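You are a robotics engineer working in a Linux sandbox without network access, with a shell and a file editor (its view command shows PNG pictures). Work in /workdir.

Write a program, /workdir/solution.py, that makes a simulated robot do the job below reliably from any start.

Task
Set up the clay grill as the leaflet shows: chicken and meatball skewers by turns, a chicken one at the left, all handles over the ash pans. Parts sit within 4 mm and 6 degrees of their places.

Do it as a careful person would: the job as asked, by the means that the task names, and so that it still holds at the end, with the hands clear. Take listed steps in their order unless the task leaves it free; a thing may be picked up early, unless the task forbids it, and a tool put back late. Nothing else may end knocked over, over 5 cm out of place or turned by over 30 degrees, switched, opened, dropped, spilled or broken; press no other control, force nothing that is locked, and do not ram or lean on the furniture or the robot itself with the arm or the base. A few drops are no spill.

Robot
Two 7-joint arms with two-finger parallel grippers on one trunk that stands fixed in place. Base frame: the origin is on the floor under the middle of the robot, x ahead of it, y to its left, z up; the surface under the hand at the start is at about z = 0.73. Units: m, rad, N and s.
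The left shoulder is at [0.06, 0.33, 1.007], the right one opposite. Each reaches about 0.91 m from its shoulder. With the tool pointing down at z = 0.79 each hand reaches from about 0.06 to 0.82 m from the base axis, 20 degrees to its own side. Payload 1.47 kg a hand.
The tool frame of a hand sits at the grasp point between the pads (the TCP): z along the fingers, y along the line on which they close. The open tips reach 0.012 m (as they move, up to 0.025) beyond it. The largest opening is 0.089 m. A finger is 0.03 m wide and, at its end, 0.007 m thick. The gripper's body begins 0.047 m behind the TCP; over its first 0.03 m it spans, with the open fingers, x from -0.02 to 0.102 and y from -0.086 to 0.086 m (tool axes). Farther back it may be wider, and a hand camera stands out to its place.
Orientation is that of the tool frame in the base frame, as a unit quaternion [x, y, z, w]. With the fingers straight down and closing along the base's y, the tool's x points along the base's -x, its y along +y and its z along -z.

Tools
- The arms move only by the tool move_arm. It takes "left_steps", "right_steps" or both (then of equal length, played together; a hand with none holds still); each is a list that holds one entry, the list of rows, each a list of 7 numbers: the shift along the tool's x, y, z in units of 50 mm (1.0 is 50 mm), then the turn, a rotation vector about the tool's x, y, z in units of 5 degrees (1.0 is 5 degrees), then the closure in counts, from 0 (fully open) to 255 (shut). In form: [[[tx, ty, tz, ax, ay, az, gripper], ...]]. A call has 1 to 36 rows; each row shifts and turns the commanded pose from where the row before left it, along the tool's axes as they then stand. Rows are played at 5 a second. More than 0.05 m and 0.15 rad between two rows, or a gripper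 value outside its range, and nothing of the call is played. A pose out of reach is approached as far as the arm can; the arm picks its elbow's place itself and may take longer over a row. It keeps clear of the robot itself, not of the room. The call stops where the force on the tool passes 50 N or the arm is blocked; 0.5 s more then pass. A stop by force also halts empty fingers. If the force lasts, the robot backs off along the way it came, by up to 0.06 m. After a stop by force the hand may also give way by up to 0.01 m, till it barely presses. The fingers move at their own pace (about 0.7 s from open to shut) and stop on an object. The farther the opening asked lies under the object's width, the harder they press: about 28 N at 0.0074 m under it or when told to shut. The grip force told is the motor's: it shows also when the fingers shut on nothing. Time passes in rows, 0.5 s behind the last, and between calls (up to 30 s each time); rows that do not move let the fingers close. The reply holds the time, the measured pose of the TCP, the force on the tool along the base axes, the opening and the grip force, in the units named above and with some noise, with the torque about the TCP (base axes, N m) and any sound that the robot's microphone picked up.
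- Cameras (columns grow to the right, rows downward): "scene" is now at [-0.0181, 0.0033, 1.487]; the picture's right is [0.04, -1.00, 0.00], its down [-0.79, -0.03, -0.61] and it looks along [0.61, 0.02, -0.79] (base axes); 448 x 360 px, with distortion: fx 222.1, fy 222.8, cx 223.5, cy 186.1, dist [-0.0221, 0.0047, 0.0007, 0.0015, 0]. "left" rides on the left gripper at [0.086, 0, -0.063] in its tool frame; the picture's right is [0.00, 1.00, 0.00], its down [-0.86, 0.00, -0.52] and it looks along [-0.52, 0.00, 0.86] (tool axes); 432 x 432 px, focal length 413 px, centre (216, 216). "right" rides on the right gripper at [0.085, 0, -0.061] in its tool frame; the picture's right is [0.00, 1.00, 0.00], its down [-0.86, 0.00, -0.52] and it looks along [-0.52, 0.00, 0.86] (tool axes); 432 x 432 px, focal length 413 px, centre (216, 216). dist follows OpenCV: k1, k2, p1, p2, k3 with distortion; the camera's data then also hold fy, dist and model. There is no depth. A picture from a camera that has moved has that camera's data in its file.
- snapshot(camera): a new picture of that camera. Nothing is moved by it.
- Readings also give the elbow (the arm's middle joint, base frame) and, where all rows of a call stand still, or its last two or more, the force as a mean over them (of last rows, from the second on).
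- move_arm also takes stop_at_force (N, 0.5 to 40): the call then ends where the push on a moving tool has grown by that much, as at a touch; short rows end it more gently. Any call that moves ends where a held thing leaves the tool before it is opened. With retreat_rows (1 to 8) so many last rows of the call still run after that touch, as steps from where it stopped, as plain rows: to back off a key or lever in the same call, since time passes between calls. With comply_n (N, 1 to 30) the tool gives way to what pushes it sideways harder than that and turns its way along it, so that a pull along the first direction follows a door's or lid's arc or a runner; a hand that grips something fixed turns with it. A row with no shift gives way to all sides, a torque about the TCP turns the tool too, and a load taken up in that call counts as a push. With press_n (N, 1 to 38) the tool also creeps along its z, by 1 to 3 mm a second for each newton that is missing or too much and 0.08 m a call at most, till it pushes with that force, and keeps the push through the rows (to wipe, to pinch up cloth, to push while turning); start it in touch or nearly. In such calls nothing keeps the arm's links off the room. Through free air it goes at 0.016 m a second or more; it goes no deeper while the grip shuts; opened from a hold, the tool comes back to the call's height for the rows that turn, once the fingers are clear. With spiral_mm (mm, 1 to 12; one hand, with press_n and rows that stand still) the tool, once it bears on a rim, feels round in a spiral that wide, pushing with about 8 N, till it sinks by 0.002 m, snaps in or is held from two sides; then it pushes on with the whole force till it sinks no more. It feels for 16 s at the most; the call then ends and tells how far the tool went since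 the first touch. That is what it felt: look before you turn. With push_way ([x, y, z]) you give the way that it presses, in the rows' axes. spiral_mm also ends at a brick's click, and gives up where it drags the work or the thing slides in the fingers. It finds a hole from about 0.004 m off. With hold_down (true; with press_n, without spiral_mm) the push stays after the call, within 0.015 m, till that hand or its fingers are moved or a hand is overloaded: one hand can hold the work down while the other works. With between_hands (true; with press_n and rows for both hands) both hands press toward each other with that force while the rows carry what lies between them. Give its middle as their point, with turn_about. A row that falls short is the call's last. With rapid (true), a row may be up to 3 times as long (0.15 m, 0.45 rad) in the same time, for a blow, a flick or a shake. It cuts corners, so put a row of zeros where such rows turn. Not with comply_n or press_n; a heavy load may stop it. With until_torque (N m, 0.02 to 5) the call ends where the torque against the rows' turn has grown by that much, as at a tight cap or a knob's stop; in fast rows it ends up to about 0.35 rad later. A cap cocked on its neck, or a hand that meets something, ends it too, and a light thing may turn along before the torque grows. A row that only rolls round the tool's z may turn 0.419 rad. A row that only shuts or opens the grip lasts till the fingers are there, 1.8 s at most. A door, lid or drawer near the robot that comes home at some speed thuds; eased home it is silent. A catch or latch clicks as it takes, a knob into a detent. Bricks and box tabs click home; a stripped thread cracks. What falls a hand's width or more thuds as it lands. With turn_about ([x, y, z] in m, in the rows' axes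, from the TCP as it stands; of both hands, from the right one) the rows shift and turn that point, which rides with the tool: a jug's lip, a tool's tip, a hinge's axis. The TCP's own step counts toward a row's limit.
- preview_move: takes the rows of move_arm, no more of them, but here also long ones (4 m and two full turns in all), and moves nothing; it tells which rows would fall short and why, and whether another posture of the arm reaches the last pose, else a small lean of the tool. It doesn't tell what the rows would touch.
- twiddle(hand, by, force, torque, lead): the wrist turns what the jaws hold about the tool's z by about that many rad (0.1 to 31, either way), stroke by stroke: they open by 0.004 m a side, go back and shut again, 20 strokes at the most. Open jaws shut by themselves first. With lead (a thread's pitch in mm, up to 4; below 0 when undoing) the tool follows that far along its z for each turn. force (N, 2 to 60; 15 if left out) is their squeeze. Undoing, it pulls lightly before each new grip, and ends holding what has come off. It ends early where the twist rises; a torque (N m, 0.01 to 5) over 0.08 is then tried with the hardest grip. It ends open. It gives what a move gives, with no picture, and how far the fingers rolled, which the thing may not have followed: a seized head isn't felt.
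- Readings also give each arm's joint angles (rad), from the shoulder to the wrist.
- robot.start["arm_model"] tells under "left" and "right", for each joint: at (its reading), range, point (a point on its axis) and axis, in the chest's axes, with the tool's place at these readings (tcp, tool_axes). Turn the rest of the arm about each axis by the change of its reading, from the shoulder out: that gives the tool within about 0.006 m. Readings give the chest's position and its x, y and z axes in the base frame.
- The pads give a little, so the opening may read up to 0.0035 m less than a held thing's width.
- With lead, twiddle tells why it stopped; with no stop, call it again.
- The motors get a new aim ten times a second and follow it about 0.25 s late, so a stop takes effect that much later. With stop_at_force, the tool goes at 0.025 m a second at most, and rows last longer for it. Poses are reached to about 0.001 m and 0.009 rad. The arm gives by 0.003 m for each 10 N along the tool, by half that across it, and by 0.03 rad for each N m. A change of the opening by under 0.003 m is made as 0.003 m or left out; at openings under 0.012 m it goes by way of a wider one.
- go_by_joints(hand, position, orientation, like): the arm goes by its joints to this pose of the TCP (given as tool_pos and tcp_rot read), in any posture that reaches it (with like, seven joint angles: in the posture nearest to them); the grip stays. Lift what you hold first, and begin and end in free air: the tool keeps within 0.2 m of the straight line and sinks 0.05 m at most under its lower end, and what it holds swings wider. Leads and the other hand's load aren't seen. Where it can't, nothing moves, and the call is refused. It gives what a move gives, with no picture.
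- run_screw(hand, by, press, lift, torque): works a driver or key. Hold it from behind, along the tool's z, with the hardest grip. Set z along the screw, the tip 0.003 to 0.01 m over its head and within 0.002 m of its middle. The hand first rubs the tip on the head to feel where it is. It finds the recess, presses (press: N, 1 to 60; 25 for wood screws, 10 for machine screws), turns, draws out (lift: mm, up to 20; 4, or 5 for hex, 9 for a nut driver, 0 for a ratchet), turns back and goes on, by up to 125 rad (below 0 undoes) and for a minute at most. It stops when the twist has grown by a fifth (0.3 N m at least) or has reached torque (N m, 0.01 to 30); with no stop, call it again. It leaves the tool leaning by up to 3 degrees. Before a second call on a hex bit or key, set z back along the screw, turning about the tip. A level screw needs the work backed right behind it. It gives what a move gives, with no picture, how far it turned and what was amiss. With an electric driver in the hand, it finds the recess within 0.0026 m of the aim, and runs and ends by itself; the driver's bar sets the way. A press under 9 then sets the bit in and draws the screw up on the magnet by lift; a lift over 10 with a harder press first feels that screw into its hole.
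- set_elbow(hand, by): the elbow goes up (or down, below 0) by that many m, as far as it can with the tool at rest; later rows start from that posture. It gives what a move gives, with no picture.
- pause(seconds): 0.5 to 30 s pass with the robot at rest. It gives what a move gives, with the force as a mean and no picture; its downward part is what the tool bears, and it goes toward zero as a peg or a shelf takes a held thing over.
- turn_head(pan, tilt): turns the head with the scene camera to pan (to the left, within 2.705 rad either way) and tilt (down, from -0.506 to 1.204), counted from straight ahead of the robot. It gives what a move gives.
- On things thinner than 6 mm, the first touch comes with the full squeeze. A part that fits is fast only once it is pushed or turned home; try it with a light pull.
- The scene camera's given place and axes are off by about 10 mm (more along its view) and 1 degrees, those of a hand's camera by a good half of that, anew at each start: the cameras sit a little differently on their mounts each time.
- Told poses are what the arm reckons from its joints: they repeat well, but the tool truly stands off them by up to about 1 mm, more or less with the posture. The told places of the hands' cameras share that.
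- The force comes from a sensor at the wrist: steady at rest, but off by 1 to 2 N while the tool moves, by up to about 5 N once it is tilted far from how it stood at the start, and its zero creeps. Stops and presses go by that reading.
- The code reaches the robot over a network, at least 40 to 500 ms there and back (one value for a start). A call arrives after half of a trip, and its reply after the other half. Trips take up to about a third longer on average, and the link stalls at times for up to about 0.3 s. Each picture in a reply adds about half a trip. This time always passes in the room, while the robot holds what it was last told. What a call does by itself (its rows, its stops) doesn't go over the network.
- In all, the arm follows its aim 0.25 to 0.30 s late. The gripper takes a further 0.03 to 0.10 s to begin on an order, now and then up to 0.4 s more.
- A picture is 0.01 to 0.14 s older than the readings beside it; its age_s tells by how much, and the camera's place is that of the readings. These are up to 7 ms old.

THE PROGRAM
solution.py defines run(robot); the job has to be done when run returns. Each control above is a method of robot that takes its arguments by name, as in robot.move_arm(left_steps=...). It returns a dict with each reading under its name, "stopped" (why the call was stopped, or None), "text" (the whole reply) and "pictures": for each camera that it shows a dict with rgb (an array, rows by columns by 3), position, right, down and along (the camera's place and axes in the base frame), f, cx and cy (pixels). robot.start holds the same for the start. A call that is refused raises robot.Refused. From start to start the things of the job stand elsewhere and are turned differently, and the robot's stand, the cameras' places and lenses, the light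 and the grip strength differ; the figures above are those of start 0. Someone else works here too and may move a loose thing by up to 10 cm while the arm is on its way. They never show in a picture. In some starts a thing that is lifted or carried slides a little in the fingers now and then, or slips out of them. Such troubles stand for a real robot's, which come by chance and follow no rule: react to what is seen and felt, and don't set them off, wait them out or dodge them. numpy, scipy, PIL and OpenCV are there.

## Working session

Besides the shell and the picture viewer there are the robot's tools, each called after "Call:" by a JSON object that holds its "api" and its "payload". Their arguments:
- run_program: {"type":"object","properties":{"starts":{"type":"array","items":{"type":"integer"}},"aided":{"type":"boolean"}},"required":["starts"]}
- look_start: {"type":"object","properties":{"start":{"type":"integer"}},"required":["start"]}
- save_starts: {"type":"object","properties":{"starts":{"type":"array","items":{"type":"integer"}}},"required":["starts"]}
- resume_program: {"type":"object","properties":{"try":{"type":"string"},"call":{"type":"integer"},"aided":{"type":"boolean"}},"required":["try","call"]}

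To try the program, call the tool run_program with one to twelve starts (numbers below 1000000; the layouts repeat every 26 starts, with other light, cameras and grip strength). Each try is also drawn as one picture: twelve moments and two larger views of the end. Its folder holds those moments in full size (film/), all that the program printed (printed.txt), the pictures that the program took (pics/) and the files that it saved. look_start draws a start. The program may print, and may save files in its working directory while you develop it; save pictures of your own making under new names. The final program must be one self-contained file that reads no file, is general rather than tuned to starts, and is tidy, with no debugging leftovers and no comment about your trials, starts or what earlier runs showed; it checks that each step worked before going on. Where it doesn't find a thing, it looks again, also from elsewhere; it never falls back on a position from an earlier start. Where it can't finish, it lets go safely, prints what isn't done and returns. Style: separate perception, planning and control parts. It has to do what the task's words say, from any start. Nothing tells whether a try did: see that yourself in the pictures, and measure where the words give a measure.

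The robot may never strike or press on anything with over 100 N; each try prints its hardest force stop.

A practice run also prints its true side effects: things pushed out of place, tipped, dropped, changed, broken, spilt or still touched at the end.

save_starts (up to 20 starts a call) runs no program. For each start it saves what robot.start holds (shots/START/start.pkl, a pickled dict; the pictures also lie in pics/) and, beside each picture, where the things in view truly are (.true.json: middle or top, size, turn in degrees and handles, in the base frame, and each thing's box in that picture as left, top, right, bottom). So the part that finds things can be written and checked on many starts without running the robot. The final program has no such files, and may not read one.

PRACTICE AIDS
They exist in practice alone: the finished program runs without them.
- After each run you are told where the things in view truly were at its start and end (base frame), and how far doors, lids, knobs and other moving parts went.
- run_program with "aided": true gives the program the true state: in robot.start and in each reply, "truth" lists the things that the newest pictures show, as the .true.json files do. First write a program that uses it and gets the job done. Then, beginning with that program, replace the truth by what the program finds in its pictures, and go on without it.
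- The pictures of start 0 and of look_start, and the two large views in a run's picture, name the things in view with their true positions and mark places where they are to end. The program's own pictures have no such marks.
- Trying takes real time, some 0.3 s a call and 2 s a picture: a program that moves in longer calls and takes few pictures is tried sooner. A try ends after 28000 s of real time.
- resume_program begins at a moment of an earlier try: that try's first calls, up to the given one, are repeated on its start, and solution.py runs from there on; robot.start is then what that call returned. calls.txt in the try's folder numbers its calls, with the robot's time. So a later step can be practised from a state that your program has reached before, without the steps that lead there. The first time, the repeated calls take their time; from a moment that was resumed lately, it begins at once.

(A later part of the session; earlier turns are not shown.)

Call:
{"api": "run_program", "payload": {"starts": [39,40,41,42,43,44,45,46,47,48,49,50]}}

```text
start 39: the program ran to its end; ended at 952 s after 435 calls; force stops 1, the hardest at 50 N; side effects: none; picture: runs/024_start39/film.png
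truly, at the start (base frame, m): clay grill middle [0.638, 0.037, 0.787], turned -90.0 degrees; ash pan middle [0.717, 0.514, 0.742], turned -99.0 degrees; fire grate middle [0.904, 0.356, 0.74], turned -101.0 degrees; charcoal stick middle [0.762, 0.214, 0.744], turned -105.0 degrees; charcoal stick middle [0.791, 0.284, 0.744], turned -80.0 degrees; charcoal stick middle [0.761, 0.397, 0.744], turned -91.0 degrees; skewer rail middle [0.397, 0.165, 0.741], turned -67.0 degrees; ash pan middle [0.584, -0.427, 0.742], turned -101.0 degrees; fire grate middle [0.765, -0.407, 0.74], turned -104.0 degrees; charcoal stick middle [0.768, -0.081, 0.744], turned -110.0 degrees; charcoal stick middle [0.755, -0.162, 0.744], turned -93.0 degrees; charcoal stick middle [0.779, -0.254, 0.744], turned -90.0 degrees; skewer rail middle [0.463, -0.148, 0.741], turned -79.0 degrees; chicken skewer middle [0.606, 0.376, 0.748], turned -85.0 degrees; meatball skewer middle [0.607, -0.171, 0.748], turned -83.0 degrees; chicken skewer middle [0.611, 0.323, 0.748], turned -85.0 degrees
truly, at the end (base frame, m): clay grill middle [0.638, 0.037, 0.787], turned -90.0 degrees; ash pan middle [0.612, 0.103, 0.777], turned -90.0 degrees; fire grate middle [0.638, 0.103, 0.8], turned -90.0 degrees; charcoal stick middle [0.638, 0.063, 0.811], turned 90.0 degrees; charcoal stick middle [0.638, 0.144, 0.811], turned 90.0 degrees; charcoal stick middle [0.638, 0.103, 0.811], turned 90.0 degrees; skewer rail middle [0.592, 0.038, 0.846], turned -90.0 degrees; ash pan middle [0.612, -0.03, 0.777], turned -90.0 degrees; fire grate middle [0.638, -0.03, 0.8], turned -90.0 degrees; charcoal stick middle [0.638, 0.009, 0.811], turned 90.0 degrees; charcoal stick middle [0.638, -0.072, 0.811],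 turned -90.0 degrees; charcoal stick middle [0.638, -0.03, 0.811], turned 90.0 degrees; skewer rail middle [0.685, 0.036, 0.846], turned -90.0 degrees; chicken skewer middle [0.623, 0.147, 0.85], turned -90.0 degrees; meatball skewer middle [0.624, -0.073, 0.85], turned -90.0 degrees; chicken skewer middle [0.623, 0.058, 0.85], turned -90.0 degrees
The grill is set up.
sim 952s calls 435 views 79 wall 1245s

start 40: the program ran to its end; ended at 917 s after 439 calls; force stops 0; side effects: none; picture: runs/024_start40/film.png
truly, at the start (base frame, m): clay grill middle [0.605, 0.055, 0.787], turned -88.0 degrees; ash pan middle [0.52, 0.505, 0.742], turned -102.0 degrees; fire grate middle [0.839, 0.494, 0.74], turned -67.0 degrees; charcoal stick middle [0.763, 0.196, 0.744], turned -69.0 degrees; charcoal stick middle [0.767, 0.27, 0.744], turned -89.0 degrees; charcoal stick middle [0.75, 0.336, 0.744], turned -114.0 degrees; skewer rail middle [0.425, 0.172, 0.741], turned -76.0 degrees; ash pan middle [0.511, -0.409, 0.742], turned -91.0 degrees; fire grate middle [0.799, -0.381, 0.74], turned -73.0 degrees; charcoal stick middle [0.734, -0.081, 0.744], turned -64.0 degrees; charcoal stick middle [0.851, -0.104, 0.744], turned -76.0 degrees; charcoal stick middle [0.842, -0.19, 0.744], turned -84.0 degrees; skewer rail middle [0.467, -0.122, 0.741], turned -89.0 degrees; chicken skewer middle [0.614, 0.376, 0.748], turned -90.0 degrees; meatball skewer middle [0.618, -0.17, 0.748], turned -100.0 degrees; chicken skewer middle [0.614, 0.322, 0.748], turned -90.0 degrees
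truly, at the end (base frame, m): clay grill middle [0.605, 0.055, 0.787], turned -88.0 degrees; ash pan middle [0.576, 0.122, 0.777], turned -88.0 degrees; fire grate middle [0.603, 0.122, 0.8], turned -88.0 degrees; charcoal stick middle [0.604, 0.083, 0.811], turned -87.0 degrees; charcoal stick middle [0.6, 0.162, 0.811], turned -87.0 degrees; charcoal stick middle [0.602, 0.123, 0.811], turned 92.0 degrees; skewer rail middle [0.559, 0.054, 0.846], turned -88.0 degrees; ash pan middle [0.582, -0.012, 0.777], turned -88.0 degrees; fire grate middle [0.609, -0.011, 0.8], turned -88.0 degrees; charcoal stick middle [0.605, 0.028, 0.811], turned 92.0 degrees; charcoal stick middle [0.61, -0.052, 0.811], turned 93.0 degrees; charcoal stick middle [0.607, -0.012, 0.811], turned 93.0 degrees; skewer rail middle [0.651, 0.058, 0.846], turned -88.0 degrees; chicken skewer middle [0.584, 0.165, 0.85], turned -88.0 degrees; meatball skewer middle [0.594, -0.056, 0.85], turned -88.0 degrees; chicken skewer middle [0.588, 0.077, 0.85], turned -88.0 degrees
The grill is set up.
sim 917s calls 439 views 79 wall 1154s

start 41: the program ran to its end; ended at 779 s after 442 calls; force stops 0; side effects: none; picture: runs/024_start41/film.png
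truly, at the start (base frame, m): clay grill middle [0.602, 0.039, 0.787], turned -94.0 degrees; ash pan middle [0.544, 0.455, 0.742], turned -95.0 degrees; fire grate middle [0.758, 0.5, 0.74], turned -96.0 degrees; charcoal stick middle [0.771, 0.222, 0.744], turned -80.0 degrees; charcoal stick middle [0.829, 0.281, 0.744], turned -106.0 degrees; charcoal stick middle [0.814, 0.367, 0.744], turned -68.0 degrees; skewer rail middle [0.444, 0.097, 0.741], turned -85.0 degrees; ash pan middle [0.595, -0.392, 0.742], turned -77.0 degrees; fire grate middle [0.763, -0.419, 0.74], turned -108.0 degrees; charcoal stick middle [0.752, -0.095, 0.744], turned -80.0 degrees; charcoal stick middle [0.757, -0.196, 0.744], turned -96.0 degrees; charcoal stick middle [0.867, -0.252, 0.744], turned -76.0 degrees; skewer rail middle [0.386, -0.052, 0.741], turned -84.0 degrees; chicken skewer middle [0.608, 0.354, 0.748], turned -88.0 degrees; meatball skewer middle [0.626, -0.165, 0.748], turned -92.0 degrees; chicken skewer middle [0.61, 0.3, 0.748], turned -88.0 degrees
truly, at the end (base frame, m): clay grill middle [0.602, 0.039, 0.787], turned -94.0 degrees; ash pan middle [0.581, 0.107, 0.777], turned -94.0 degrees; fire grate middle [0.608, 0.105, 0.8], turned -94.0 degrees; charcoal stick middle [0.604, 0.065, 0.811], turned -94.0 degrees; charcoal stick middle [0.61, 0.145, 0.811], turned 86.0 degrees; charcoal stick middle [0.607, 0.106, 0.811], turned 85.0 degrees; skewer rail middle [0.555, 0.043, 0.846], turned -94.0 degrees; ash pan middle [0.571, -0.026, 0.777], turned -94.0 degrees; fire grate middle [0.598, -0.027, 0.8], turned -94.0 degrees; charcoal stick middle [0.599, 0.012, 0.811], turned 86.0 degrees; charcoal stick middle [0.595, -0.068, 0.811], turned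 -94.0 degrees; charcoal stick middle [0.597, -0.028, 0.811], turned 86.0 degrees; skewer rail middle [0.648, 0.035, 0.846], turned -95.0 degrees; chicken skewer middle [0.595, 0.15, 0.85], turned -94.0 degrees; meatball skewer middle [0.578, -0.07, 0.85], turned -95.0 degrees; chicken skewer middle [0.588, 0.061, 0.85], turned -94.0 degrees
The grill is set up.
sim 779s calls 442 views 78 wall 1012s

start 42: the program ran to its end; ended at 747 s after 430 calls; force stops 0; side effects: none; picture: runs/024_start42/film.png
truly, at the start (base frame, m): clay grill middle [0.632, 0.042, 0.787], turned -92.0 degrees; ash pan middle [0.55, 0.496, 0.742], turned -113.0 degrees; fire grate middle [0.761, 0.506, 0.74], turned -93.0 degrees; charcoal stick middle [0.759, 0.296, 0.744], turned -111.0 degrees; charcoal stick middle [0.752, 0.404, 0.744], turned -93.0 degrees; skewer rail middle [0.415, 0.193, 0.741], turned -96.0 degrees; ash pan middle [0.536, -0.393, 0.742], turned -76.0 degrees; fire grate middle [0.9, -0.275, 0.74], turned -106.0 degrees; charcoal stick middle [0.815, -0.15, 0.744], turned -99.0 degrees; charcoal stick middle [0.777, -0.207, 0.744], turned -95.0 degrees; charcoal stick middle [0.78, -0.271, 0.744], turned -51.0 degrees; skewer rail middle [0.451, -0.114, 0.741], turned -117.0 degrees; chicken skewer middle [0.602, 0.373, 0.748], turned -89.0 degrees; meatball skewer middle [0.626, -0.179, 0.748], turned -90.0 degrees; chicken skewer middle [0.603, 0.32, 0.748], turned -89.0 degrees; meatball skewer middle [0.626, -0.233, 0.748], turned -90.0 degrees
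truly, at the end (base frame, m): clay grill middle [0.632, 0.042, 0.787], turned -92.0 degrees; ash pan middle [0.608, 0.111, 0.777], turned -92.0 degrees; fire grate middle [0.636, 0.109, 0.8], turned -92.0 degrees; charcoal stick middle [0.633, 0.07, 0.811], turned 88.0 degrees; charcoal stick middle [0.636, 0.15, 0.811], turned 88.0 degrees; charcoal stick middle [0.634, 0.109, 0.811], turned 88.0 degrees; skewer rail middle [0.586, 0.045, 0.846], turned -92.0 degrees; ash pan middle [0.604, -0.023, 0.777], turned -92.0 degrees; fire grate middle [0.629, -0.025, 0.8], turned -92.0 degrees; charcoal stick middle [0.63, 0.016, 0.811], turned 88.0 degrees; charcoal stick middle [0.627, -0.065, 0.811], turned 88.0 degrees; charcoal stick middle [0.63, -0.024, 0.811], turned 88.0 degrees; skewer rail middle [0.678, 0.042, 0.846], turned -92.0 degrees; chicken skewer middle [0.62, 0.153, 0.85], turned -92.0 degrees; meatball skewer middle [0.613, -0.066, 0.85], turned -92.0 degrees; chicken skewer middle [0.617, 0.065, 0.85], turned -92.0 degrees
front rail: it is not where it was
The grill is set up.
sim 747s calls 430 views 80 wall 1050s

start 43: the program ran to its end; ended at 1072 s after 561 calls; force stops 0; side effects: none; picture: runs/024_start43/film.png
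truly, at the start (base frame, m): clay grill middle [0.632, 0.034, 0.787], turned -94.0 degrees; ash pan middle [0.648, 0.483, 0.742], turned -78.0 degrees; fire grate middle [0.867, 0.479, 0.74], turned -99.0 degrees; charcoal stick middle [0.775, 0.229, 0.744], turned -90.0 degrees; charcoal stick middle [0.857, 0.28, 0.744], turned -109.0 degrees; charcoal stick middle [0.772, 0.291, 0.744], turned -114.0 degrees; skewer rail middle [0.407, 0.149, 0.741], turned -76.0 degrees; ash pan middle [0.493, -0.399, 0.742], turned -110.0 degrees; fire grate middle [0.761, -0.404, 0.74], turned -110.0 degrees; charcoal stick middle [0.766, -0.178, 0.744], turned -78.0 degrees; charcoal stick middle [0.793, -0.263, 0.744], turned -96.0 degrees; skewer rail middle [0.459, -0.143, 0.741], turned -80.0 degrees; chicken skewer middle [0.599, 0.358, 0.748], turned -87.0 degrees; meatball skewer middle [0.622, -0.177, 0.748], turned -91.0 degrees; chicken skewer middle [0.602, 0.304, 0.748], turned -87.0 degrees; meatball skewer middle [0.621, -0.231, 0.748], turned -91.0 degrees
truly, at the end (base frame, m): clay grill middle [0.632, 0.034, 0.787], turned -94.0 degrees; ash pan middle [0.61, 0.102, 0.777], turned -94.0 degrees; fire grate middle [0.636, 0.1, 0.8], turned -94.0 degrees; charcoal stick middle [0.634, 0.061, 0.811], turned -94.0 degrees; charcoal stick middle [0.639, 0.141, 0.811], turned 86.0 degrees; charcoal stick middle [0.636, 0.101, 0.811], turned 86.0 degrees; skewer rail middle [0.586, 0.037, 0.846], turned -94.0 degrees; ash pan middle [0.602, -0.032, 0.777], turned -94.0 degrees; fire grate middle [0.629, -0.033, 0.8], turned -94.0 degrees; charcoal stick middle [0.63, 0.006, 0.811], turned 86.0 degrees; charcoal stick middle [0.624, -0.074, 0.811], turned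 86.0 degrees; charcoal stick middle [0.628, -0.033, 0.811], turned 86.0 degrees; skewer rail middle [0.678, 0.031, 0.846], turned -94.0 degrees; chicken skewer middle [0.624, 0.144, 0.85], turned -94.0 degrees; meatball skewer middle [0.609, -0.076, 0.85], turned -94.0 degrees; chicken skewer middle [0.617, 0.056, 0.85], turned -94.0 degrees
left ash pan: it slipped out of the fingers
left fire grate: it is not where it was
rear rail: it slipped out of the fingers
rear rail: it slipped out of the fingers
The grill is set up.
sim 1072s calls 561 views 105 wall 1366s

start 44: the program ran to its end; ended at 884 s after 448 calls; force stops 0; side effects: none; picture: runs/024_start44/film.png
truly, at the start (base frame, m): clay grill middle [0.625, 0.054, 0.787], turned -93.0 degrees; ash pan middle [0.596, 0.484, 0.742], turned -89.0 degrees; fire grate middle [0.811, 0.491, 0.74], turned -120.0 degrees; charcoal stick middle [0.771, 0.309, 0.744], turned -95.0 degrees; charcoal stick middle [0.757, 0.374, 0.744], turned -69.0 degrees; skewer rail middle [0.44, 0.192, 0.741], turned -99.0 degrees; ash pan middle [0.587, -0.372, 0.742], turned -87.0 degrees; fire grate middle [0.792, -0.417, 0.74], turned -88.0 degrees; charcoal stick middle [0.766, -0.131, 0.744], turned -92.0 degrees; charcoal stick middle [0.766, -0.198, 0.744], turned -123.0 degrees; charcoal stick middle [0.891, -0.227, 0.744], turned -112.0 degrees; skewer rail middle [0.5, -0.011, 0.741], turned -87.0 degrees; chicken skewer middle [0.614, 0.376, 0.748], turned -94.0 degrees; meatball skewer middle [0.633, -0.159, 0.748], turned -90.0 degrees; chicken skewer middle [0.61, 0.322, 0.748], turned -94.0 degrees; meatball skewer middle [0.633, -0.213, 0.748], turned -90.0 degrees
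truly, at the end (base frame, m): clay grill middle [0.625, 0.054, 0.787], turned -93.0 degrees; ash pan middle [0.603, 0.122, 0.777], turned -93.0 degrees; fire grate middle [0.63, 0.121, 0.8], turned -93.0 degrees; charcoal stick middle [0.627, 0.081, 0.811], turned 87.0 degrees; charcoal stick middle [0.632, 0.16, 0.811], turned 87.0 degrees; charcoal stick middle [0.629, 0.123, 0.811], turned -94.0 degrees; skewer rail middle [0.672, 0.053, 0.846], turned 87.0 degrees; ash pan middle [0.597, -0.011, 0.777], turned -93.0 degrees; fire grate middle [0.623, -0.013, 0.8], turned -93.0 degrees; charcoal stick middle [0.625, 0.027, 0.811], turned -93.0 degrees; charcoal stick middle [0.619, -0.052, 0.811], turned 87.0 degrees; charcoal stick middle [0.623, -0.013, 0.811], turned -93.0 degrees; skewer rail middle [0.579, 0.057, 0.846], turned -93.0 degrees; chicken skewer middle [0.616, 0.165, 0.85], turned -93.0 degrees; meatball skewer middle [0.606, -0.054, 0.85], turned -93.0 degrees; chicken skewer middle [0.611, 0.077, 0.85], turned -93.0 degrees
left ash pan: it slipped out of the fingers
rear rail: it slipped out of the fingers
The grill is set up.
sim 884s calls 448 views 83 wall 1135s

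start 45: the program ran to its end; ended at 896 s after 453 calls; force stops 0; side effects: none; picture: runs/024_start45/film.png
truly, at the start (base frame, m): clay grill middle [0.622, 0.061, 0.787], turned -85.0 degrees; ash pan middle [0.533, 0.512, 0.742], turned -122.0 degrees; fire grate middle [0.819, 0.483, 0.74], turned -113.0 degrees; charcoal stick middle [0.734, 0.349, 0.744], turned -96.0 degrees; skewer rail middle [0.431, 0.086, 0.741], turned -78.0 degrees; ash pan middle [0.529, -0.408, 0.742], turned -104.0 degrees; fire grate middle [0.756, -0.415, 0.74], turned -94.0 degrees; charcoal stick middle [0.781, -0.135, 0.744], turned -89.0 degrees; charcoal stick middle [0.764, -0.2, 0.744], turned -71.0 degrees; charcoal stick middle [0.848, -0.253, 0.744], turned -115.0 degrees; skewer rail middle [0.498, -0.122, 0.741], turned -91.0 degrees; chicken skewer middle [0.596, 0.383, 0.748], turned -89.0 degrees; meatball skewer middle [0.613, -0.177, 0.748], turned -91.0 degrees; chicken skewer middle [0.597, 0.329, 0.748], turned -89.0 degrees; meatball skewer middle [0.612, -0.231, 0.748], turned -91.0 degrees; chicken skewer middle [0.598, 0.275, 0.748], turned -89.0 degrees
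truly, at the end (base frame, m): clay grill middle [0.622, 0.061, 0.787], turned -85.0 degrees; ash pan middle [0.59, 0.126, 0.777], turned -85.0 degrees; fire grate middle [0.616, 0.129, 0.8], turned -85.0 degrees; charcoal stick middle [0.619, 0.088, 0.811], turned -85.0 degrees; charcoal stick middle [0.612, 0.168, 0.811], turned -85.0 degrees; charcoal stick middle [0.616, 0.128, 0.811], turned 95.0 degrees; skewer rail middle [0.576, 0.058, 0.846], turned -85.0 degrees; ash pan middle [0.602, -0.008, 0.777], turned -85.0 degrees; fire grate middle [0.628, -0.006, 0.8], turned -85.0 degrees; charcoal stick middle [0.624, 0.035, 0.811], turned 95.0 degrees; charcoal stick middle [0.632, -0.045, 0.811], turned 95.0 degrees; charcoal stick middle [0.628, -0.007, 0.811], turned 95.0 degrees; skewer rail middle [0.668, 0.066, 0.846], turned -85.0 degrees; chicken skewer middle [0.597, 0.169, 0.85], turned -85.0 degrees; meatball skewer middle [0.617, -0.05, 0.85], turned -85.0 degrees; chicken skewer middle [0.605, 0.081, 0.85], turned -85.0 degrees
left fire grate: it slipped out of the fingers
The grill is set up.
sim 896s calls 453 views 82 wall 1152s

start 46: the program ran to its end; ended at 696 s after 402 calls; force stops 0; side effects: none; picture: runs/024_start46/film.png
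truly, at the start (base frame, m): clay grill middle [0.647, 0.049, 0.787], turned -93.0 degrees; ash pan middle [0.589, 0.513, 0.742], turned -117.0 degrees; fire grate middle [0.753, 0.498, 0.74], turned -82.0 degrees; charcoal stick middle [0.756, 0.254, 0.744], turned -89.0 degrees; charcoal stick middle [0.766, 0.31, 0.744], turned -86.0 degrees; charcoal stick middle [0.755, 0.375, 0.744], turned -98.0 degrees; skewer rail middle [0.47, 0.219, 0.741], turned -92.0 degrees; ash pan middle [0.511, -0.417, 0.742], turned -119.0 degrees; fire grate middle [0.877, -0.285, 0.74], turned -115.0 degrees; charcoal stick middle [0.77, -0.152, 0.744], turned -88.0 degrees; charcoal stick middle [0.75, -0.213, 0.744], turned -93.0 degrees; charcoal stick middle [0.761, -0.296, 0.744], turned -90.0 degrees; skewer rail middle [0.431, -0.061, 0.741], turned -92.0 degrees; chicken skewer middle [0.617, 0.376, 0.748], turned -94.0 degrees; meatball skewer middle [0.619, -0.176, 0.748], turned -94.0 degrees; chicken skewer middle [0.613, 0.322, 0.748], turned -94.0 degrees
truly, at the end (base frame, m): clay grill middle [0.647, 0.049, 0.787], turned -93.0 degrees; ash pan middle [0.625, 0.118, 0.777], turned -93.0 degrees; fire grate middle [0.652, 0.115, 0.8], turned -93.0 degrees; charcoal stick middle [0.649, 0.075, 0.811], turned 87.0 degrees; charcoal stick middle [0.652, 0.155, 0.811], turned -92.0 degrees; charcoal stick middle [0.651, 0.116, 0.811], turned 88.0 degrees; skewer rail middle [0.694, 0.047, 0.846], turned -93.0 degrees; ash pan middle [0.619, -0.017, 0.777], turned -93.0 degrees; fire grate middle [0.644, -0.019, 0.8], turned -93.0 degrees; charcoal stick middle [0.646, 0.022, 0.811], turned 87.0 degrees; charcoal stick middle [0.642, -0.057, 0.811], turned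 -93.0 degrees; charcoal stick middle [0.644, -0.019, 0.811], turned -93.0 degrees; skewer rail middle [0.601, 0.052, 0.846], turned -93.0 degrees; chicken skewer middle [0.637, 0.161, 0.85], turned -92.0 degrees; meatball skewer middle [0.628, -0.06, 0.85], turned -92.0 degrees; chicken skewer middle [0.633, 0.071, 0.85], turned -93.0 degrees
The grill is set up.
sim 696s calls 402 views 75 wall 964s

start 47: the program ran to its end; ended at 720 s after 413 calls; force stops 0; side effects: none; picture: runs/024_start47/film.png
truly, at the start (base frame, m): clay grill middle [0.603, 0.031, 0.787], turned -93.0 degrees; ash pan middle [0.532, 0.497, 0.742], turned -84.0 degrees; fire grate middle [0.785, 0.477, 0.74], turned -85.0 degrees; charcoal stick middle [0.772, 0.155, 0.744], turned -70.0 degrees; charcoal stick middle [0.765, 0.308, 0.744], turned -96.0 degrees; charcoal stick middle [0.758, 0.365, 0.744], turned -80.0 degrees; skewer rail middle [0.445, 0.233, 0.741], turned -94.0 degrees; ash pan middle [0.614, -0.416, 0.742], turned -59.0 degrees; fire grate middle [0.884, -0.265, 0.74], turned -79.0 degrees; charcoal stick middle [0.757, -0.088, 0.744], turned -118.0 degrees; charcoal stick middle [0.756, -0.19, 0.744], turned -109.0 degrees; charcoal stick middle [0.774, -0.311, 0.744], turned -73.0 degrees; skewer rail middle [0.442, -0.078, 0.741], turned -75.0 degrees; chicken skewer middle [0.615, 0.37, 0.748], turned -86.0 degrees; meatball skewer middle [0.611, -0.17, 0.748], turned -89.0 degrees; chicken skewer middle [0.619, 0.316, 0.748], turned -86.0 degrees
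truly, at the end (base frame, m): clay grill middle [0.603, 0.031, 0.787], turned -93.0 degrees; ash pan middle [0.58, 0.099, 0.777], turned -93.0 degrees; fire grate middle [0.607, 0.098, 0.8], turned -93.0 degrees; charcoal stick middle [0.605, 0.057, 0.811], turned -93.0 degrees; charcoal stick middle [0.608, 0.138, 0.811], turned 88.0 degrees; charcoal stick middle [0.607, 0.098, 0.811], turned 88.0 degrees; skewer rail middle [0.649, 0.03, 0.846], turned -93.0 degrees; ash pan middle [0.575, -0.033, 0.777], turned -93.0 degrees; fire grate middle [0.6, -0.036, 0.8], turned -93.0 degrees; charcoal stick middle [0.602, 0.004, 0.811], turned -92.0 degrees; charcoal stick middle [0.599, -0.076, 0.811], turned -93.0 degrees; charcoal stick middle [0.601, -0.035, 0.811], turned 88.0 degrees; skewer rail middle [0.557, 0.034, 0.846], turned -93.0 degrees; chicken skewer middle [0.592, 0.142, 0.85], turned -93.0 degrees; meatball skewer middle [0.583, -0.077, 0.85], turned -93.0 degrees; chicken skewer middle [0.589, 0.054, 0.85], turned -93.0 degrees
charcoal stick 1: the fingers did not get hold of it
The grill is set up.
sim 720s calls 413 views 78 wall 949s

start 48: the program ran to its end; ended at 927 s after 446 calls; force stops 0; side effects: none; picture: runs/024_start48/film.png
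truly, at the start (base frame, m): clay grill middle [0.615, 0.059, 0.787], turned -89.0 degrees; ash pan middle [0.607, 0.492, 0.742], turned -69.0 degrees; fire grate middle [0.88, 0.375, 0.74], turned -107.0 degrees; charcoal stick middle [0.763, 0.278, 0.744], turned -97.0 degrees; charcoal stick middle [0.766, 0.391, 0.744], turned -101.0 degrees; skewer rail middle [0.465, 0.215, 0.741], turned -99.0 degrees; ash pan middle [0.54, -0.35, 0.742], turned -89.0 degrees; fire grate middle [0.748, -0.42, 0.74], turned -86.0 degrees; charcoal stick middle [0.758, -0.065, 0.744], turned -64.0 degrees; charcoal stick middle [0.782, -0.211, 0.744], turned -87.0 degrees; charcoal stick middle [0.759, -0.312, 0.744], turned -82.0 degrees; skewer rail middle [0.44, -0.111, 0.741], turned -94.0 degrees; chicken skewer middle [0.633, 0.375, 0.748], turned -90.0 degrees; meatball skewer middle [0.622, -0.147, 0.748], turned -92.0 degrees; chicken skewer middle [0.633, 0.321, 0.748], turned -90.0 degrees; meatball skewer middle [0.62, -0.201, 0.748], turned -92.0 degrees
truly, at the end (base frame, m): clay grill middle [0.615, 0.059, 0.787], turned -89.0 degrees; ash pan middle [0.587, 0.125, 0.777], turned -89.0 degrees; fire grate middle [0.612, 0.126, 0.8], turned -88.0 degrees; charcoal stick middle [0.615, 0.084, 0.811], turned -89.0 degrees; charcoal stick middle [0.613, 0.166, 0.811], turned 91.0 degrees; charcoal stick middle [0.614, 0.126, 0.811], turned 91.0 degrees; skewer rail middle [0.569, 0.059, 0.846], turned -89.0 degrees; ash pan middle [0.591, -0.008, 0.777], turned -89.0 degrees; fire grate middle [0.616, -0.008, 0.8], turned -89.0 degrees; charcoal stick middle [0.615, 0.031, 0.811], turned 92.0 degrees; charcoal stick middle [0.617, -0.048, 0.811], turned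 91.0 degrees; charcoal stick middle [0.616, -0.008, 0.811], turned 92.0 degrees; skewer rail middle [0.661, 0.06, 0.846], turned -88.0 degrees; chicken skewer middle [0.597, 0.168, 0.85], turned -88.0 degrees; meatball skewer middle [0.601, -0.052, 0.85], turned -89.0 degrees; chicken skewer middle [0.599, 0.08, 0.85], turned -89.0 degrees
left fire grate: it is not where it was
The grill is set up.
sim 926s calls 446 views 81 wall 1173s

start 49: the program ran to its end; ended at 868 s after 472 calls; force stops 0; side effects: none; picture: runs/024_start49/film.png
truly, at the start (base frame, m): clay grill middle [0.614, 0.039, 0.787], turned -88.0 degrees; ash pan middle [0.477, 0.483, 0.742], turned -108.0 degrees; fire grate middle [0.883, 0.473, 0.74], turned -103.0 degrees; charcoal stick middle [0.757, 0.311, 0.744], turned -75.0 degrees; charcoal stick middle [0.762, 0.393, 0.744], turned -73.0 degrees; skewer rail middle [0.402, 0.097, 0.741], turned -83.0 degrees; ash pan middle [0.592, -0.399, 0.742], turned -81.0 degrees; fire grate middle [0.812, -0.401, 0.74], turned -124.0 degrees; charcoal stick middle [0.766, -0.137, 0.744], turned -80.0 degrees; charcoal stick middle [0.749, -0.29, 0.744], turned -88.0 degrees; skewer rail middle [0.477, -0.093, 0.741], turned -95.0 degrees; chicken skewer middle [0.6, 0.358, 0.748], turned -81.0 degrees; meatball skewer middle [0.614, -0.174, 0.748], turned -96.0 degrees; chicken skewer middle [0.608, 0.305, 0.748], turned -81.0 degrees; meatball skewer middle [0.608, -0.228, 0.748], turned -96.0 degrees; chicken skewer middle [0.616, 0.252, 0.748], turned -81.0 degrees
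truly, at the end (base frame, m): clay grill middle [0.614, 0.039, 0.787], turned -88.0 degrees; ash pan middle [0.587, 0.106, 0.777], turned -89.0 degrees; fire grate middle [0.613, 0.107, 0.8], turned -88.0 degrees; charcoal stick middle [0.613, 0.068, 0.811], turned -88.0 degrees; charcoal stick middle [0.612, 0.146, 0.811], turned -89.0 degrees; charcoal stick middle [0.613, 0.108, 0.811], turned -89.0 degrees; skewer rail middle [0.568, 0.038, 0.846], turned -89.0 degrees; ash pan middle [0.59, -0.03, 0.777], turned -88.0 degrees; fire grate middle [0.616, -0.028, 0.8], turned -88.0 degrees; charcoal stick middle [0.615, 0.013, 0.811], turned -88.0 degrees; charcoal stick middle [0.617, -0.068, 0.811], turned 92.0 degrees; charcoal stick middle [0.616, -0.026, 0.811], turned -88.0 degrees; skewer rail middle [0.66, 0.04, 0.846], turned -88.0 degrees; chicken skewer middle [0.596, 0.149, 0.85], turned -88.0 degrees; meatball skewer middle [0.602, -0.071, 0.85], turned -89.0 degrees; chicken skewer middle [0.599, 0.061, 0.85], turned -88.0 degrees
charcoal stick 6: it is not where it was
front rail: it does not go in
The grill is set up.
sim 868s calls 472 views 86 wall 1185s

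start 50: the program ran to its end; ended at 774 s after 421 calls; force stops 0; side effects: none; picture: runs/024_start50/film.png
truly, at the start (base frame, m): clay grill middle [0.622, 0.031, 0.787], turned -88.0 degrees; ash pan middle [0.541, 0.511, 0.742], turned -103.0 degrees; fire grate middle [0.812, 0.497, 0.74], turned -97.0 degrees; charcoal stick middle [0.752, 0.199, 0.744], turned -111.0 degrees; charcoal stick middle [0.755, 0.282, 0.744], turned -83.0 degrees; charcoal stick middle [0.801, 0.36, 0.744], turned -71.0 degrees; skewer rail middle [0.382, 0.086, 0.741], turned -72.0 degrees; ash pan middle [0.61, -0.383, 0.742], turned -88.0 degrees; fire grate middle [0.786, -0.363, 0.74], turned -95.0 degrees; charcoal stick middle [0.738, -0.186, 0.744], turned -91.0 degrees; charcoal stick middle [0.769, -0.257, 0.744], turned -93.0 degrees; skewer rail middle [0.473, -0.134, 0.741], turned -87.0 degrees; chicken skewer middle [0.612, 0.382, 0.748], turned -93.0 degrees; meatball skewer middle [0.601, -0.179, 0.748], turned -92.0 degrees; chicken skewer middle [0.609, 0.328, 0.748], turned -93.0 degrees; meatball skewer middle [0.599, -0.233, 0.748], turned -92.0 degrees
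truly, at the end (base frame, m): clay grill middle [0.622, 0.031, 0.787], turned -88.0 degrees; ash pan middle [0.594, 0.096, 0.777], turned -88.0 degrees; fire grate middle [0.62, 0.097, 0.8], turned -88.0 degrees; charcoal stick middle [0.621, 0.057, 0.811], turned 92.0 degrees; charcoal stick middle [0.619, 0.138, 0.811], turned -88.0 degrees; charcoal stick middle [0.62, 0.098, 0.811], turned 91.0 degrees; skewer rail middle [0.576, 0.029, 0.846], turned -88.0 degrees; ash pan middle [0.599, -0.036, 0.777], turned -88.0 degrees; fire grate middle [0.625, -0.037, 0.8], turned -88.0 degrees; charcoal stick middle [0.622, 0.004, 0.811], turned -88.0 degrees; charcoal stick middle [0.625, -0.078, 0.811], turned -88.0 degrees; charcoal stick middle [0.625, -0.036, 0.811], turned -88.0 degrees; skewer rail middle [0.668, 0.033, 0.846], turned -88.0 degrees; chicken skewer middle [0.603, 0.14, 0.85], turned -88.0 degrees; meatball skewer middle [0.611, -0.08, 0.85], turned -88.0 degrees; chicken skewer middle [0.606, 0.052, 0.85], turned -88.0 degrees
charcoal stick 6: it is not where it was
The grill is set up.
sim 774s calls 421 views 79 wall 1019s
```

```bash
cd /workdir; grep -n 'STOP' runs/024_start39/log.txt | grep -v 'a touch\|touch' | cut -c1-260; grep -n 'STOP' runs/024_start39/log.txt | cut -c1-220 | head -20
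```

```text
341:[238  554.9]     mv r n=12 pres10.0 push[-0.2737401962499563, 0.09884479457738278, 0.9567110386851353] p=[765.0 -121.5 787.4] F=[0.3, -0.5, 1.1] M=[0.01, 0.07, 0.0] w=0.0/23.2 STOP in row 12 (right hand): the force on the tool passed its limit at 50 N (the
108:[ 84  195.1]     mv r n=29 stop8 p=[536.4 -29.8 796.4] F=[-0.8, -0.1, -0.3] M=[0.01, 0.06, -0.04] w=15.9/27.9 STOP in row 29 (right hand): touch; the commanded pose now lies on the row's line, as far along as the too
339:[237  551.3]     mv r n=15 stop5 p=[776.6 -84.1 787.1] F=[0.2, -0.3, 0.3] M=[0.05, 0.05, 0.01] w=0.0/22.3 STOP in row 14 (right hand): touch; the commanded pose now lies on the row's line, as far along as the tool go
341:[238  554.9]     mv r n=12 pres10.0 push[-0.2737401962499563, 0.09884479457738278, 0.9567110386851353] p=[765.0 -121.5 787.4] F=[0.3, -0.5, 1.1] M=[0.01, 0.07, 0.0] w=0.0/23.2 STOP in row 12 (right hand): the force o
363:[255  592.4]     mv r n=6 stop4 p=[715.5 -359.9 769.5] F=[0.0, -0.4, -0.1] M=[0.05, 0.05, -0.01] w=29.7/26.7 STOP in row 6 (right hand): touch; the commanded pose now lies on the row's line, as far along as the tool 
```

```bash
cd /workdir; n=$(grep -n 'INSTALL front rail' runs/024_start49/log.txt | cut -d: -f1); sed -n "$n,+52p" runs/024_start49/log.txt | cut -c1-200
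```

```text
[303  585.1] INSTALL front rail wall 775
[304  586.5]     mv l n=1  p=[488.6 43.5 1042.3] F=[0.6, 0.3, 0.5] M=[-0.02, 0.12, -0.02] w=88.5/0.1 
[306  587.7]   view 58 l [488.6 43.6 1042.4 1.3 -48.0 1.4] aimerr [0.0 -0.0 0.0] J 1.60 -0.32 -0.76 2.29 -1.23 0.85 1.59
[306  587.7]   fit grill v58 match=0.77/0.66/668 step=[-0.2 0.3 -0.0 0.0 0.0 -0.1] at=[615.1 39.1 729.9 0.0 0.0 1.4]
[306  587.7]   SEEK [402.3 97.9 741.0] {'thorough': False}
[307  590.0]     mv l n=6  p=[364.9 107.7 1053.2] F=[0.1, 0.2, 0.3] M=[-0.02, 0.04, 0.0] w=88.5/0.1 
[309  591.1]   view 59 l [364.9 107.8 1053.2 -0.1 -31.1 -0.1] aimerr [-0.0 0.0 -0.0] J 1.59 -0.79 -0.54 2.47 -0.92 1.26 1.39
[309  591.1]   FOUND [('skewer rail', array([404.0, 98.2, 730.0, 0.0, 0.0, 6.7]))] dropped ['skewer rail']
[309  591.1]   plan 0.2s [404.0 98.2 730.0 0.0 0.0 6.7] ('left', 'direct', 'cost 1.9 w 12 open 28', array([404.0, 98.2, 767.5, -0.0, 0.0, -83.3]), array([569.1, 38.0, 872.5, -0.0, 0.0, -88.6]))
[309  591.1]   PICK [404.0 98.2 767.5 -0.0 0.0 -83.3]
[310  596.4]     mv l n=16  p=[402.8 98.0 812.0] F=[0.3, 0.3, 0.3] M=[-0.02, 0.04, 0.01] w=28.5/0.1 
[312  597.5]   view 60 l [402.9 98.1 812.3 0.0 -0.1 -83.2] aimerr [-0.1 0.0 0.0] J 2.29 -0.81 -1.65 2.36 -1.01 1.01 -0.14
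[312  597.5]   fit skewer rail v60 match=0.78/0.65/294 step=[-0.4 -0.3 0.0 0.0 0.0 0.0] at=[403.7 97.8 730.0 0.0 0.0 6.8]
[313  598.8]     mv l n=1  p=[403.3 97.9 799.6] F=[0.0, 0.0, 0.6] M=[0.0, -0.01, 0.02] w=28.5/0.1 
[314  601.1]     mv l n=8 stop5 p=[403.4 98.1 767.5] F=[0.1, 0.1, 0.4] M=[-0.01, 0.01, 0.01] w=28.5/0.1 
[314  601.1]       felt  [-0.3 0.3 -0.0] [0.2 0.0 0.0] F [0.1 0.1 0.4]
[315  602.2]     mv l n=1  p=[403.4 98.3 767.5] F=[0.5, 0.1, 0.4] M=[-0.01, -0.02, 0.01] w=12.0/27.7 
[316  604.2]     mv l n=6  p=[403.8 97.9 812.8] F=[0.2, 0.1, -1.6] M=[-0.01, 0.03, 0.01] w=12.0/27.5 
[316  604.2]   PUT [569.1 38.0 834.9 0.0 0.0 1.4]
[317  607.8]     mv l n=13  p=[569.2 38.1 899.8] F=[0.2, 0.0, -1.2] M=[0.01, 0.02, 0.01] w=12.0/28.0 
[319  609.0]   view 61 l [569.0 38.2 900.0 0.1 -0.1 -88.8] aimerr [-0.0 0.0 -0.0] J 2.77 -0.92 -1.84 1.58 -0.90 1.36 -0.51
[319  609.0]   fit skewer rail v61 match=0.94/0.82/78 step=[0.7 -0.1 -2.5 -0.0 -0.1 0.0] at=[569.2 37.2 865.0 0.1 -0.1 1.1]
[319  609.0]   fit grill v61 match=0.80/0.69/87 step=[-0.2 2.2 -0.0 0.0 0.0 0.0] at=[614.8 41.2 729.9 0.0 0.0 1.4]
[320  610.6]     mv l n=3  p=[572.2 26.5 891.4] F=[0.2, 0.0, -0.9] M=[0.01, 0.04, 0.01] w=12.0/27.6 
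[321  612.9]     mv l n=11 stop10 p=[568.5 30.1 879.6] F=[0.8, 0.0, -1.2] M=[0.05, -0.02, 0.08] w=12.0/27.5 STOP in row 8 (left hand): touch; the commanded pose now lies on the row's line, as far alon
[321  612.9]       felt TOUCH [-0.2 -11.1 10.4] [-2.9 -0.3 -0.2] F [0.8 0.0 -1.2]
[322  614.4]     mv l n=4  p=[568.4 29.3 898.4] F=[-0.2, -0.1, -1.1] M=[0.03, -0.03, 0.01] w=12.0/28.0 
[323  615.9]     mv l n=3  p=[569.0 38.7 898.2] F=[0.1, 0.1, -1.4] M=[0.0, 0.01, 0.01] w=12.0/27.7 
[325  617.0]   view 62 l [568.7 38.6 897.8 0.1 -0.1 -88.5] aimerr [-0.1 -0.0 -0.1] J 2.77 -0.92 -1.84 1.58 -0.91 1.35 -0.50
[325  617.0]   fit skewer rail v62 match=0.86/0.82/83 step=[0.0 -0.0 -0.1 -0.0 -0.2 -0.1] at=[568.9 37.6 862.9 0.2 -0.1 1.5]
[325  617.0]   fit grill v62 match=0.84/0.76/95 step=[-0.4 2.4 -0.0 0.0 0.0 0.1] at=[614.6 41.4 729.9 0.0 0.0 1.4]
[326  618.7]     mv l n=3  p=[571.9 26.7 890.5] F=[0.2, -0.3, -1.3] M=[0.06, 0.03, 0.02] w=12.0/28.1 
[327  621.0]     mv l n=11 stop10 p=[568.6 30.0 880.2] F=[0.1, 0.2, -0.9] M=[-0.02, 0.0, 0.01] w=12.0/27.8 STOP in row 8 (left hand): touch; the commanded pose now lies on the row's line, as far along
[327  621.0]       felt TOUCH [0.1 -11.4 11.1] [-2.8 0.2 0.1] F [0.1 0.2 -0.9]
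[328  622.5]     mv l n=4  p=[568.2 29.2 897.3] F=[-0.4, 0.2, -1.4] M=[-0.01, -0.06, 0.01] w=12.0/28.2 
[329  623.8]     mv l n=3  p=[568.9 39.0 896.8] F=[-0.1, -0.2, -1.0] M=[0.04, -0.02, 0.01] w=12.0/27.6 
[331  625.0]   view 63 l [568.9 38.9 896.8 -0.4 -0.3 -88.7] aimerr [-0.0 -0.0 -0.1] J 2.76 -0.93 -1.83 1.59 -0.91 1.34 -0.50
[331  625.0]   fit skewer rail v63 match=0.90/0.82/84 step=[0.0 0.0 0.0 -0.0 -0.0 -0.0] at=[569.1 37.6 861.9 -0.3 -0.2 1.4]
[331  625.0]   fit grill v63 match=0.85/0.81/101 step=[-0.1 2.4 -0.0 0.0 0.0 -0.0] at=[614.8 41.4 729.9 0.0 0.0 1.4]
[332  626.7]     mv l n=3  p=[571.9 26.4 891.1] F=[-0.1, -0.1, -1.2] M=[0.03, -0.01, 0.01] w=12.0/28.5 
[333  629.6]     mv l n=11 stop10 p=[568.3 39.8 873.7] F=[-2.0, -0.6, 5.7] M=[-0.05, 0.04, 0.13] w=12.0/28.1 
[333  629.6]       felt  [-0.5 -1.7 4.6] [-0.3 -0.1 0.2] F [-2.0 -0.6 5.7]
[334  631.1]     mv l n=4  p=[568.8 41.4 893.7] F=[0.4, 0.3, -1.1] M=[-0.03, 0.05, 0.0] w=12.0/27.6 
[334  631.1] PRINT front rail: it does not go in
[334  631.1]   PUT [403.6 97.0 732.6 -0.3 0.0 6.9]
[335  634.8]     mv l n=14  p=[402.9 99.5 801.4] F=[-0.2, -0.3, -1.0] M=[0.05, -0.04, 0.02] w=12.0/27.8 
[336  636.1]     mv l n=3  p=[403.5 98.1 787.9] F=[0.4, 0.0, -1.0] M=[0.0, 0.05, 0.01] w=12.0/28.0 
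[337  638.0]     mv l n=6 stop4 p=[404.3 98.2 767.7] F=[0.0, -0.5, 1.1] M=[-0.05, -0.01, -0.04] w=12.0/27.3 
[337  638.0]       felt  [0.9 -0.1 0.9] [-0.0 0.3 0.1] F [0.0 -0.5 1.1]
[338  639.1]     mv l n=1  p=[404.0 99.1 766.7] F=[0.1, 0.0, 0.7] M=[0.01, 0.01, 0.01] w=19.5/0.1 
[339  640.9]     mv l n=5  p=[403.5 99.0 800.6] F=[0.0, -0.3, 0.4] M=[0.06, 0.01, 0.01] w=19.5/0.1 
[340  645.0]     mv l n=17  p=[488.6 43.8 1041.6] F=[0.4, -0.1, 0.6] M=[0.02, 0.1, 0.02] w=88.7/0.0 
[342  646.2]   view 64 l [488.6 43.7 1041.8 1.2 -47.9 1.0] aimerr [0.0 -0.1 0.0] J 1.76 -0.38 -0.90 2.28 -1.28 0.92 1.60
```

```bash
cd /workdir; sed -n '326,366p' runs/024_start39/log.txt | cut -c1-250; grep -c . runs/024_start39/log.txt;  sed -n '341p' runs/024_start39/log.txt
```

```text
[231  526.7]     mv r n=6  p=[637.9 -72.2 897.1] F=[0.2, -0.2, -0.6] M=[0.03, 0.03, -0.01] w=60.0/0.1 
[232  531.5]     mv r n=18  p=[507.9 36.8 1045.3] F=[0.6, -0.1, -0.6] M=[0.03, -0.01, 0.0] w=88.8/0.1 
[234  533.1]   view 44 r [508.3 36.6 1045.3 -0.2 -48.0 -0.5] aimerr [0.1 0.0 0.0] J 0.90 0.00 -0.06 2.06 -1.00 0.72 1.51
[234  533.1]   fit grill v44 match=0.90/0.86/757 step=[-0.0 0.1 -0.0 0.0 0.0 0.0] at=[638.9 36.0 729.7 0.0 0.0 -0.2]
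[234  533.1]   fit charcoal stick v44 match=0.92/0.88/185 step=[0.1 -1.3 0.0 0.0 0.0 0.2] at=[638.6 -72.6 796.5 0.0 0.0 -0.1]
[234  533.1]   CHECK charcoal stick 5 seen [0.1 -1.3 0.0 0.0 0.0 0.2]
[234  533.1] INSTALL charcoal stick 6 wall 670
[234  533.1]   plan 1.9s [768.4 -81.8 730.0 0.0 0.0 -20.0] None
[234  533.1] PRINT shove False 2s None
[234  533.1] PRINT shove False 1s None
[234  533.1] PRINT shove True 3s (array([775.9, -84.9, 788.4, -0.0, -17.0, -20.0]), array([760.9, -126.2]))
[235  543.5]     mv r n=1  p=[508.3 36.5 1045.2] F=[0.8, -0.3, -0.7] M=[0.05, 0.01, 0.02] w=0.0/22.7 
[236  547.4]     mv r n=14  p=[774.8 -85.5 831.9] F=[0.1, -0.3, -0.6] M=[0.04, -0.02, 0.0] w=0.0/22.3 
[237  551.3]     mv r n=15 stop5 p=[776.6 -84.1 787.1] F=[0.2, -0.3, 0.3] M=[0.05, 0.05, 0.01] w=0.0/22.3 STOP in row 14 (right hand): touch; the commanded pose now lies on the row's line, as far along as the tool got
[237  551.3]       felt TOUCH [0.7 0.8 10.7] [-0.1 0.1 -0.1] F [0.2 -0.3 0.3]
[238  554.9]     mv r n=12 pres10.0 push[-0.2737401962499563, 0.09884479457738278, 0.9567110386851353] p=[765.0 -121.5 787.4] F=[0.3, -0.5, 1.1] M=[0.01, 0.07, 0.0] w=0.0/23.2 STOP in row 12 (right hand): the force on the tool passed its limit at 50 
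[239  557.0]     mv r n=5  p=[765.3 -119.7 831.4] F=[0.1, -0.5, -0.9] M=[0.08, -0.02, 0.01] w=0.0/22.8  stops so far: 1, the hardest at 50 N
[240  561.1]     mv r n=14  p=[506.6 36.2 1045.2] F=[0.4, -0.3, -0.6] M=[0.06, -0.02, 0.02] w=88.8/0.1  stops so far: 1, the hardest at 50 N
[242  562.6]   view 45 r [507.0 36.0 1045.2 -0.3 -48.0 -0.6] aimerr [0.0 -0.0 0.0] J 0.92 -0.00 -0.08 2.06 -1.00 0.72 1.51
[242  562.6]   fit grill v45 match=0.91/0.89/755 step=[0.0 0.1 -0.0 0.0 0.0 0.0] at=[639.0 36.1 729.7 0.0 0.0 -0.2]
[242  562.6]   SEEK [757.4 -118.4 744.3] {'thorough': False}
[243  566.1]     mv r n=9  p=[716.9 -117.4 1058.0] F=[0.4, -0.2, -0.8] M=[0.04, 0.01, 0.0] w=88.8/0.0  stops so far: 1, the hardest at 50 N
[245  567.5]   view 46 r [716.7 -117.7 1058.4 0.0 -31.2 0.2] aimerr [0.0 0.0 0.1] J 0.49 0.37 -0.16 1.51 -0.17 0.76 0.44
[245  567.5]   FOUND [('charcoal stick', array([757.5, -120.3, 730.0, 0.0, 0.0, -20.4]))] dropped ['charcoal stick']
[245  567.5]   plan 3.0s [757.5 -120.3 730.0 0.0 0.0 -20.4] ('right', 'stage', 'cost 8.3 w 33 open 59', array([750.4, -123.2, 765.3, 16.6, 3.0, -34.1]), array([715.6, -360.0, 765.8, 0.1, 12.0, -0.2]))
[245  567.5]   PICK [750.4 -123.2 765.3 16.6 3.0 -34.1]
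[246  574.8]     mv r n=10  p=[750.4 -123.5 810.5] F=[0.3, -0.4, -0.7] M=[0.09, 0.06, 0.01] w=58.8/0.0  stops so far: 1, the hardest at 50 N
[248  576.2]   view 47 r [750.2 -123.5 810.4 16.5 3.0 -34.0] aimerr [-0.0 -0.0 -0.0] J 0.20 1.18 -0.01 0.69 0.31 1.29 0.70
[248  576.2]   fit charcoal stick v47 match=0.78/0.70/185 step=[-1.2 0.5 -0.0 0.0 0.0 0.3] at=[756.6 -119.4 730.0 0.0 0.0 -20.0]
[249  578.3]     mv r n=1  p=[749.6 -121.6 797.8] F=[0.6, -0.3, -0.2] M=[0.06, 0.08, 0.02] w=58.8/0.1  stops so far: 1, the hardest at 50 N
[250  580.9]     mv r n=8 stop5 p=[749.6 -122.2 764.6] F=[0.4, -0.5, -0.4] M=[0.09, 0.07, 0.01] w=58.8/0.0  stops so far: 1, the hardest at 50 N
[250  580.9]       felt  [0.1 0.2 -0.7] [-0.2 0.1 -0.2] F [0.4 -0.5 -0.4]
[251  583.1]     mv r n=1  p=[750.2 -121.9 767.7] F=[0.3, 0.4, 2.7] M=[0.16, 0.03, 0.0] w=30.0/27.3  stops so far: 1, the hardest at 50 N
[252  585.4]     mv r n=6  p=[749.7 -122.2 811.0] F=[0.2, -0.5, -1.0] M=[0.09, 0.06, -0.01] w=29.7/26.9  stops so far: 1, the hardest at 50 N
[252  585.4]   PUT [720.0 -360.0 730.0 0.0 0.0 -0.2]
[253  588.5]     mv r n=10  p=[716.1 -360.7 798.4] F=[0.3, -0.3, -0.8] M=[0.04, 0.05, -0.01] w=29.7/27.1  stops so far: 1, the hardest at 50 N
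[254  590.1]     mv r n=3  p=[715.7 -359.8 784.9] F=[0.0, -0.5, -0.8] M=[0.07, 0.02, -0.02] w=29.7/26.7  stops so far: 1, the hardest at 50 N
[255  592.4]     mv r n=6 stop4 p=[715.5 -359.9 769.5] F=[0.0, -0.4, -0.1] M=[0.05, 0.05, -0.01] w=29.7/26.7 STOP in row 6 (right hand): touch; the commanded pose now lies on the row's line, as far along as the tool got stops so far: 1, the hardest a
[255  592.4]       felt TOUCH [-0.1 0.1 5.2] [-0.3 0.1 -0.2] F [0.0 -0.4 -0.1]
[256  593.8]     mv r n=1  p=[715.5 -360.0 769.4] F=[0.1, -0.7, -0.7] M=[0.08, 0.04, -0.02] w=38.4/0.1  stops so far: 1, the hardest at 50 N
[257  595.8]     mv r n=5  p=[715.7 -360.1 803.6] F=[0.4, -0.4, -0.6] M=[0.05, 0.07, -0.02] w=38.1/0.0  stops so far: 1, the hardest at 50 N
631
[238  554.9]     mv r n=12 pres10.0 push[-0.2737401962499563, 0.09884479457738278, 0.9567110386851353] p=[765.0 -121.5 787.4] F=[0.3, -0.5, 1.1] M=[0.01, 0.07, 0.0] w=0.0/23.2 STOP in row 12 (right hand): the force on the tool passed its limit at 50 N (the readings are from after the stop); the commanded pose is now the measured one stops so far: 1, the hardest at 50 N
```

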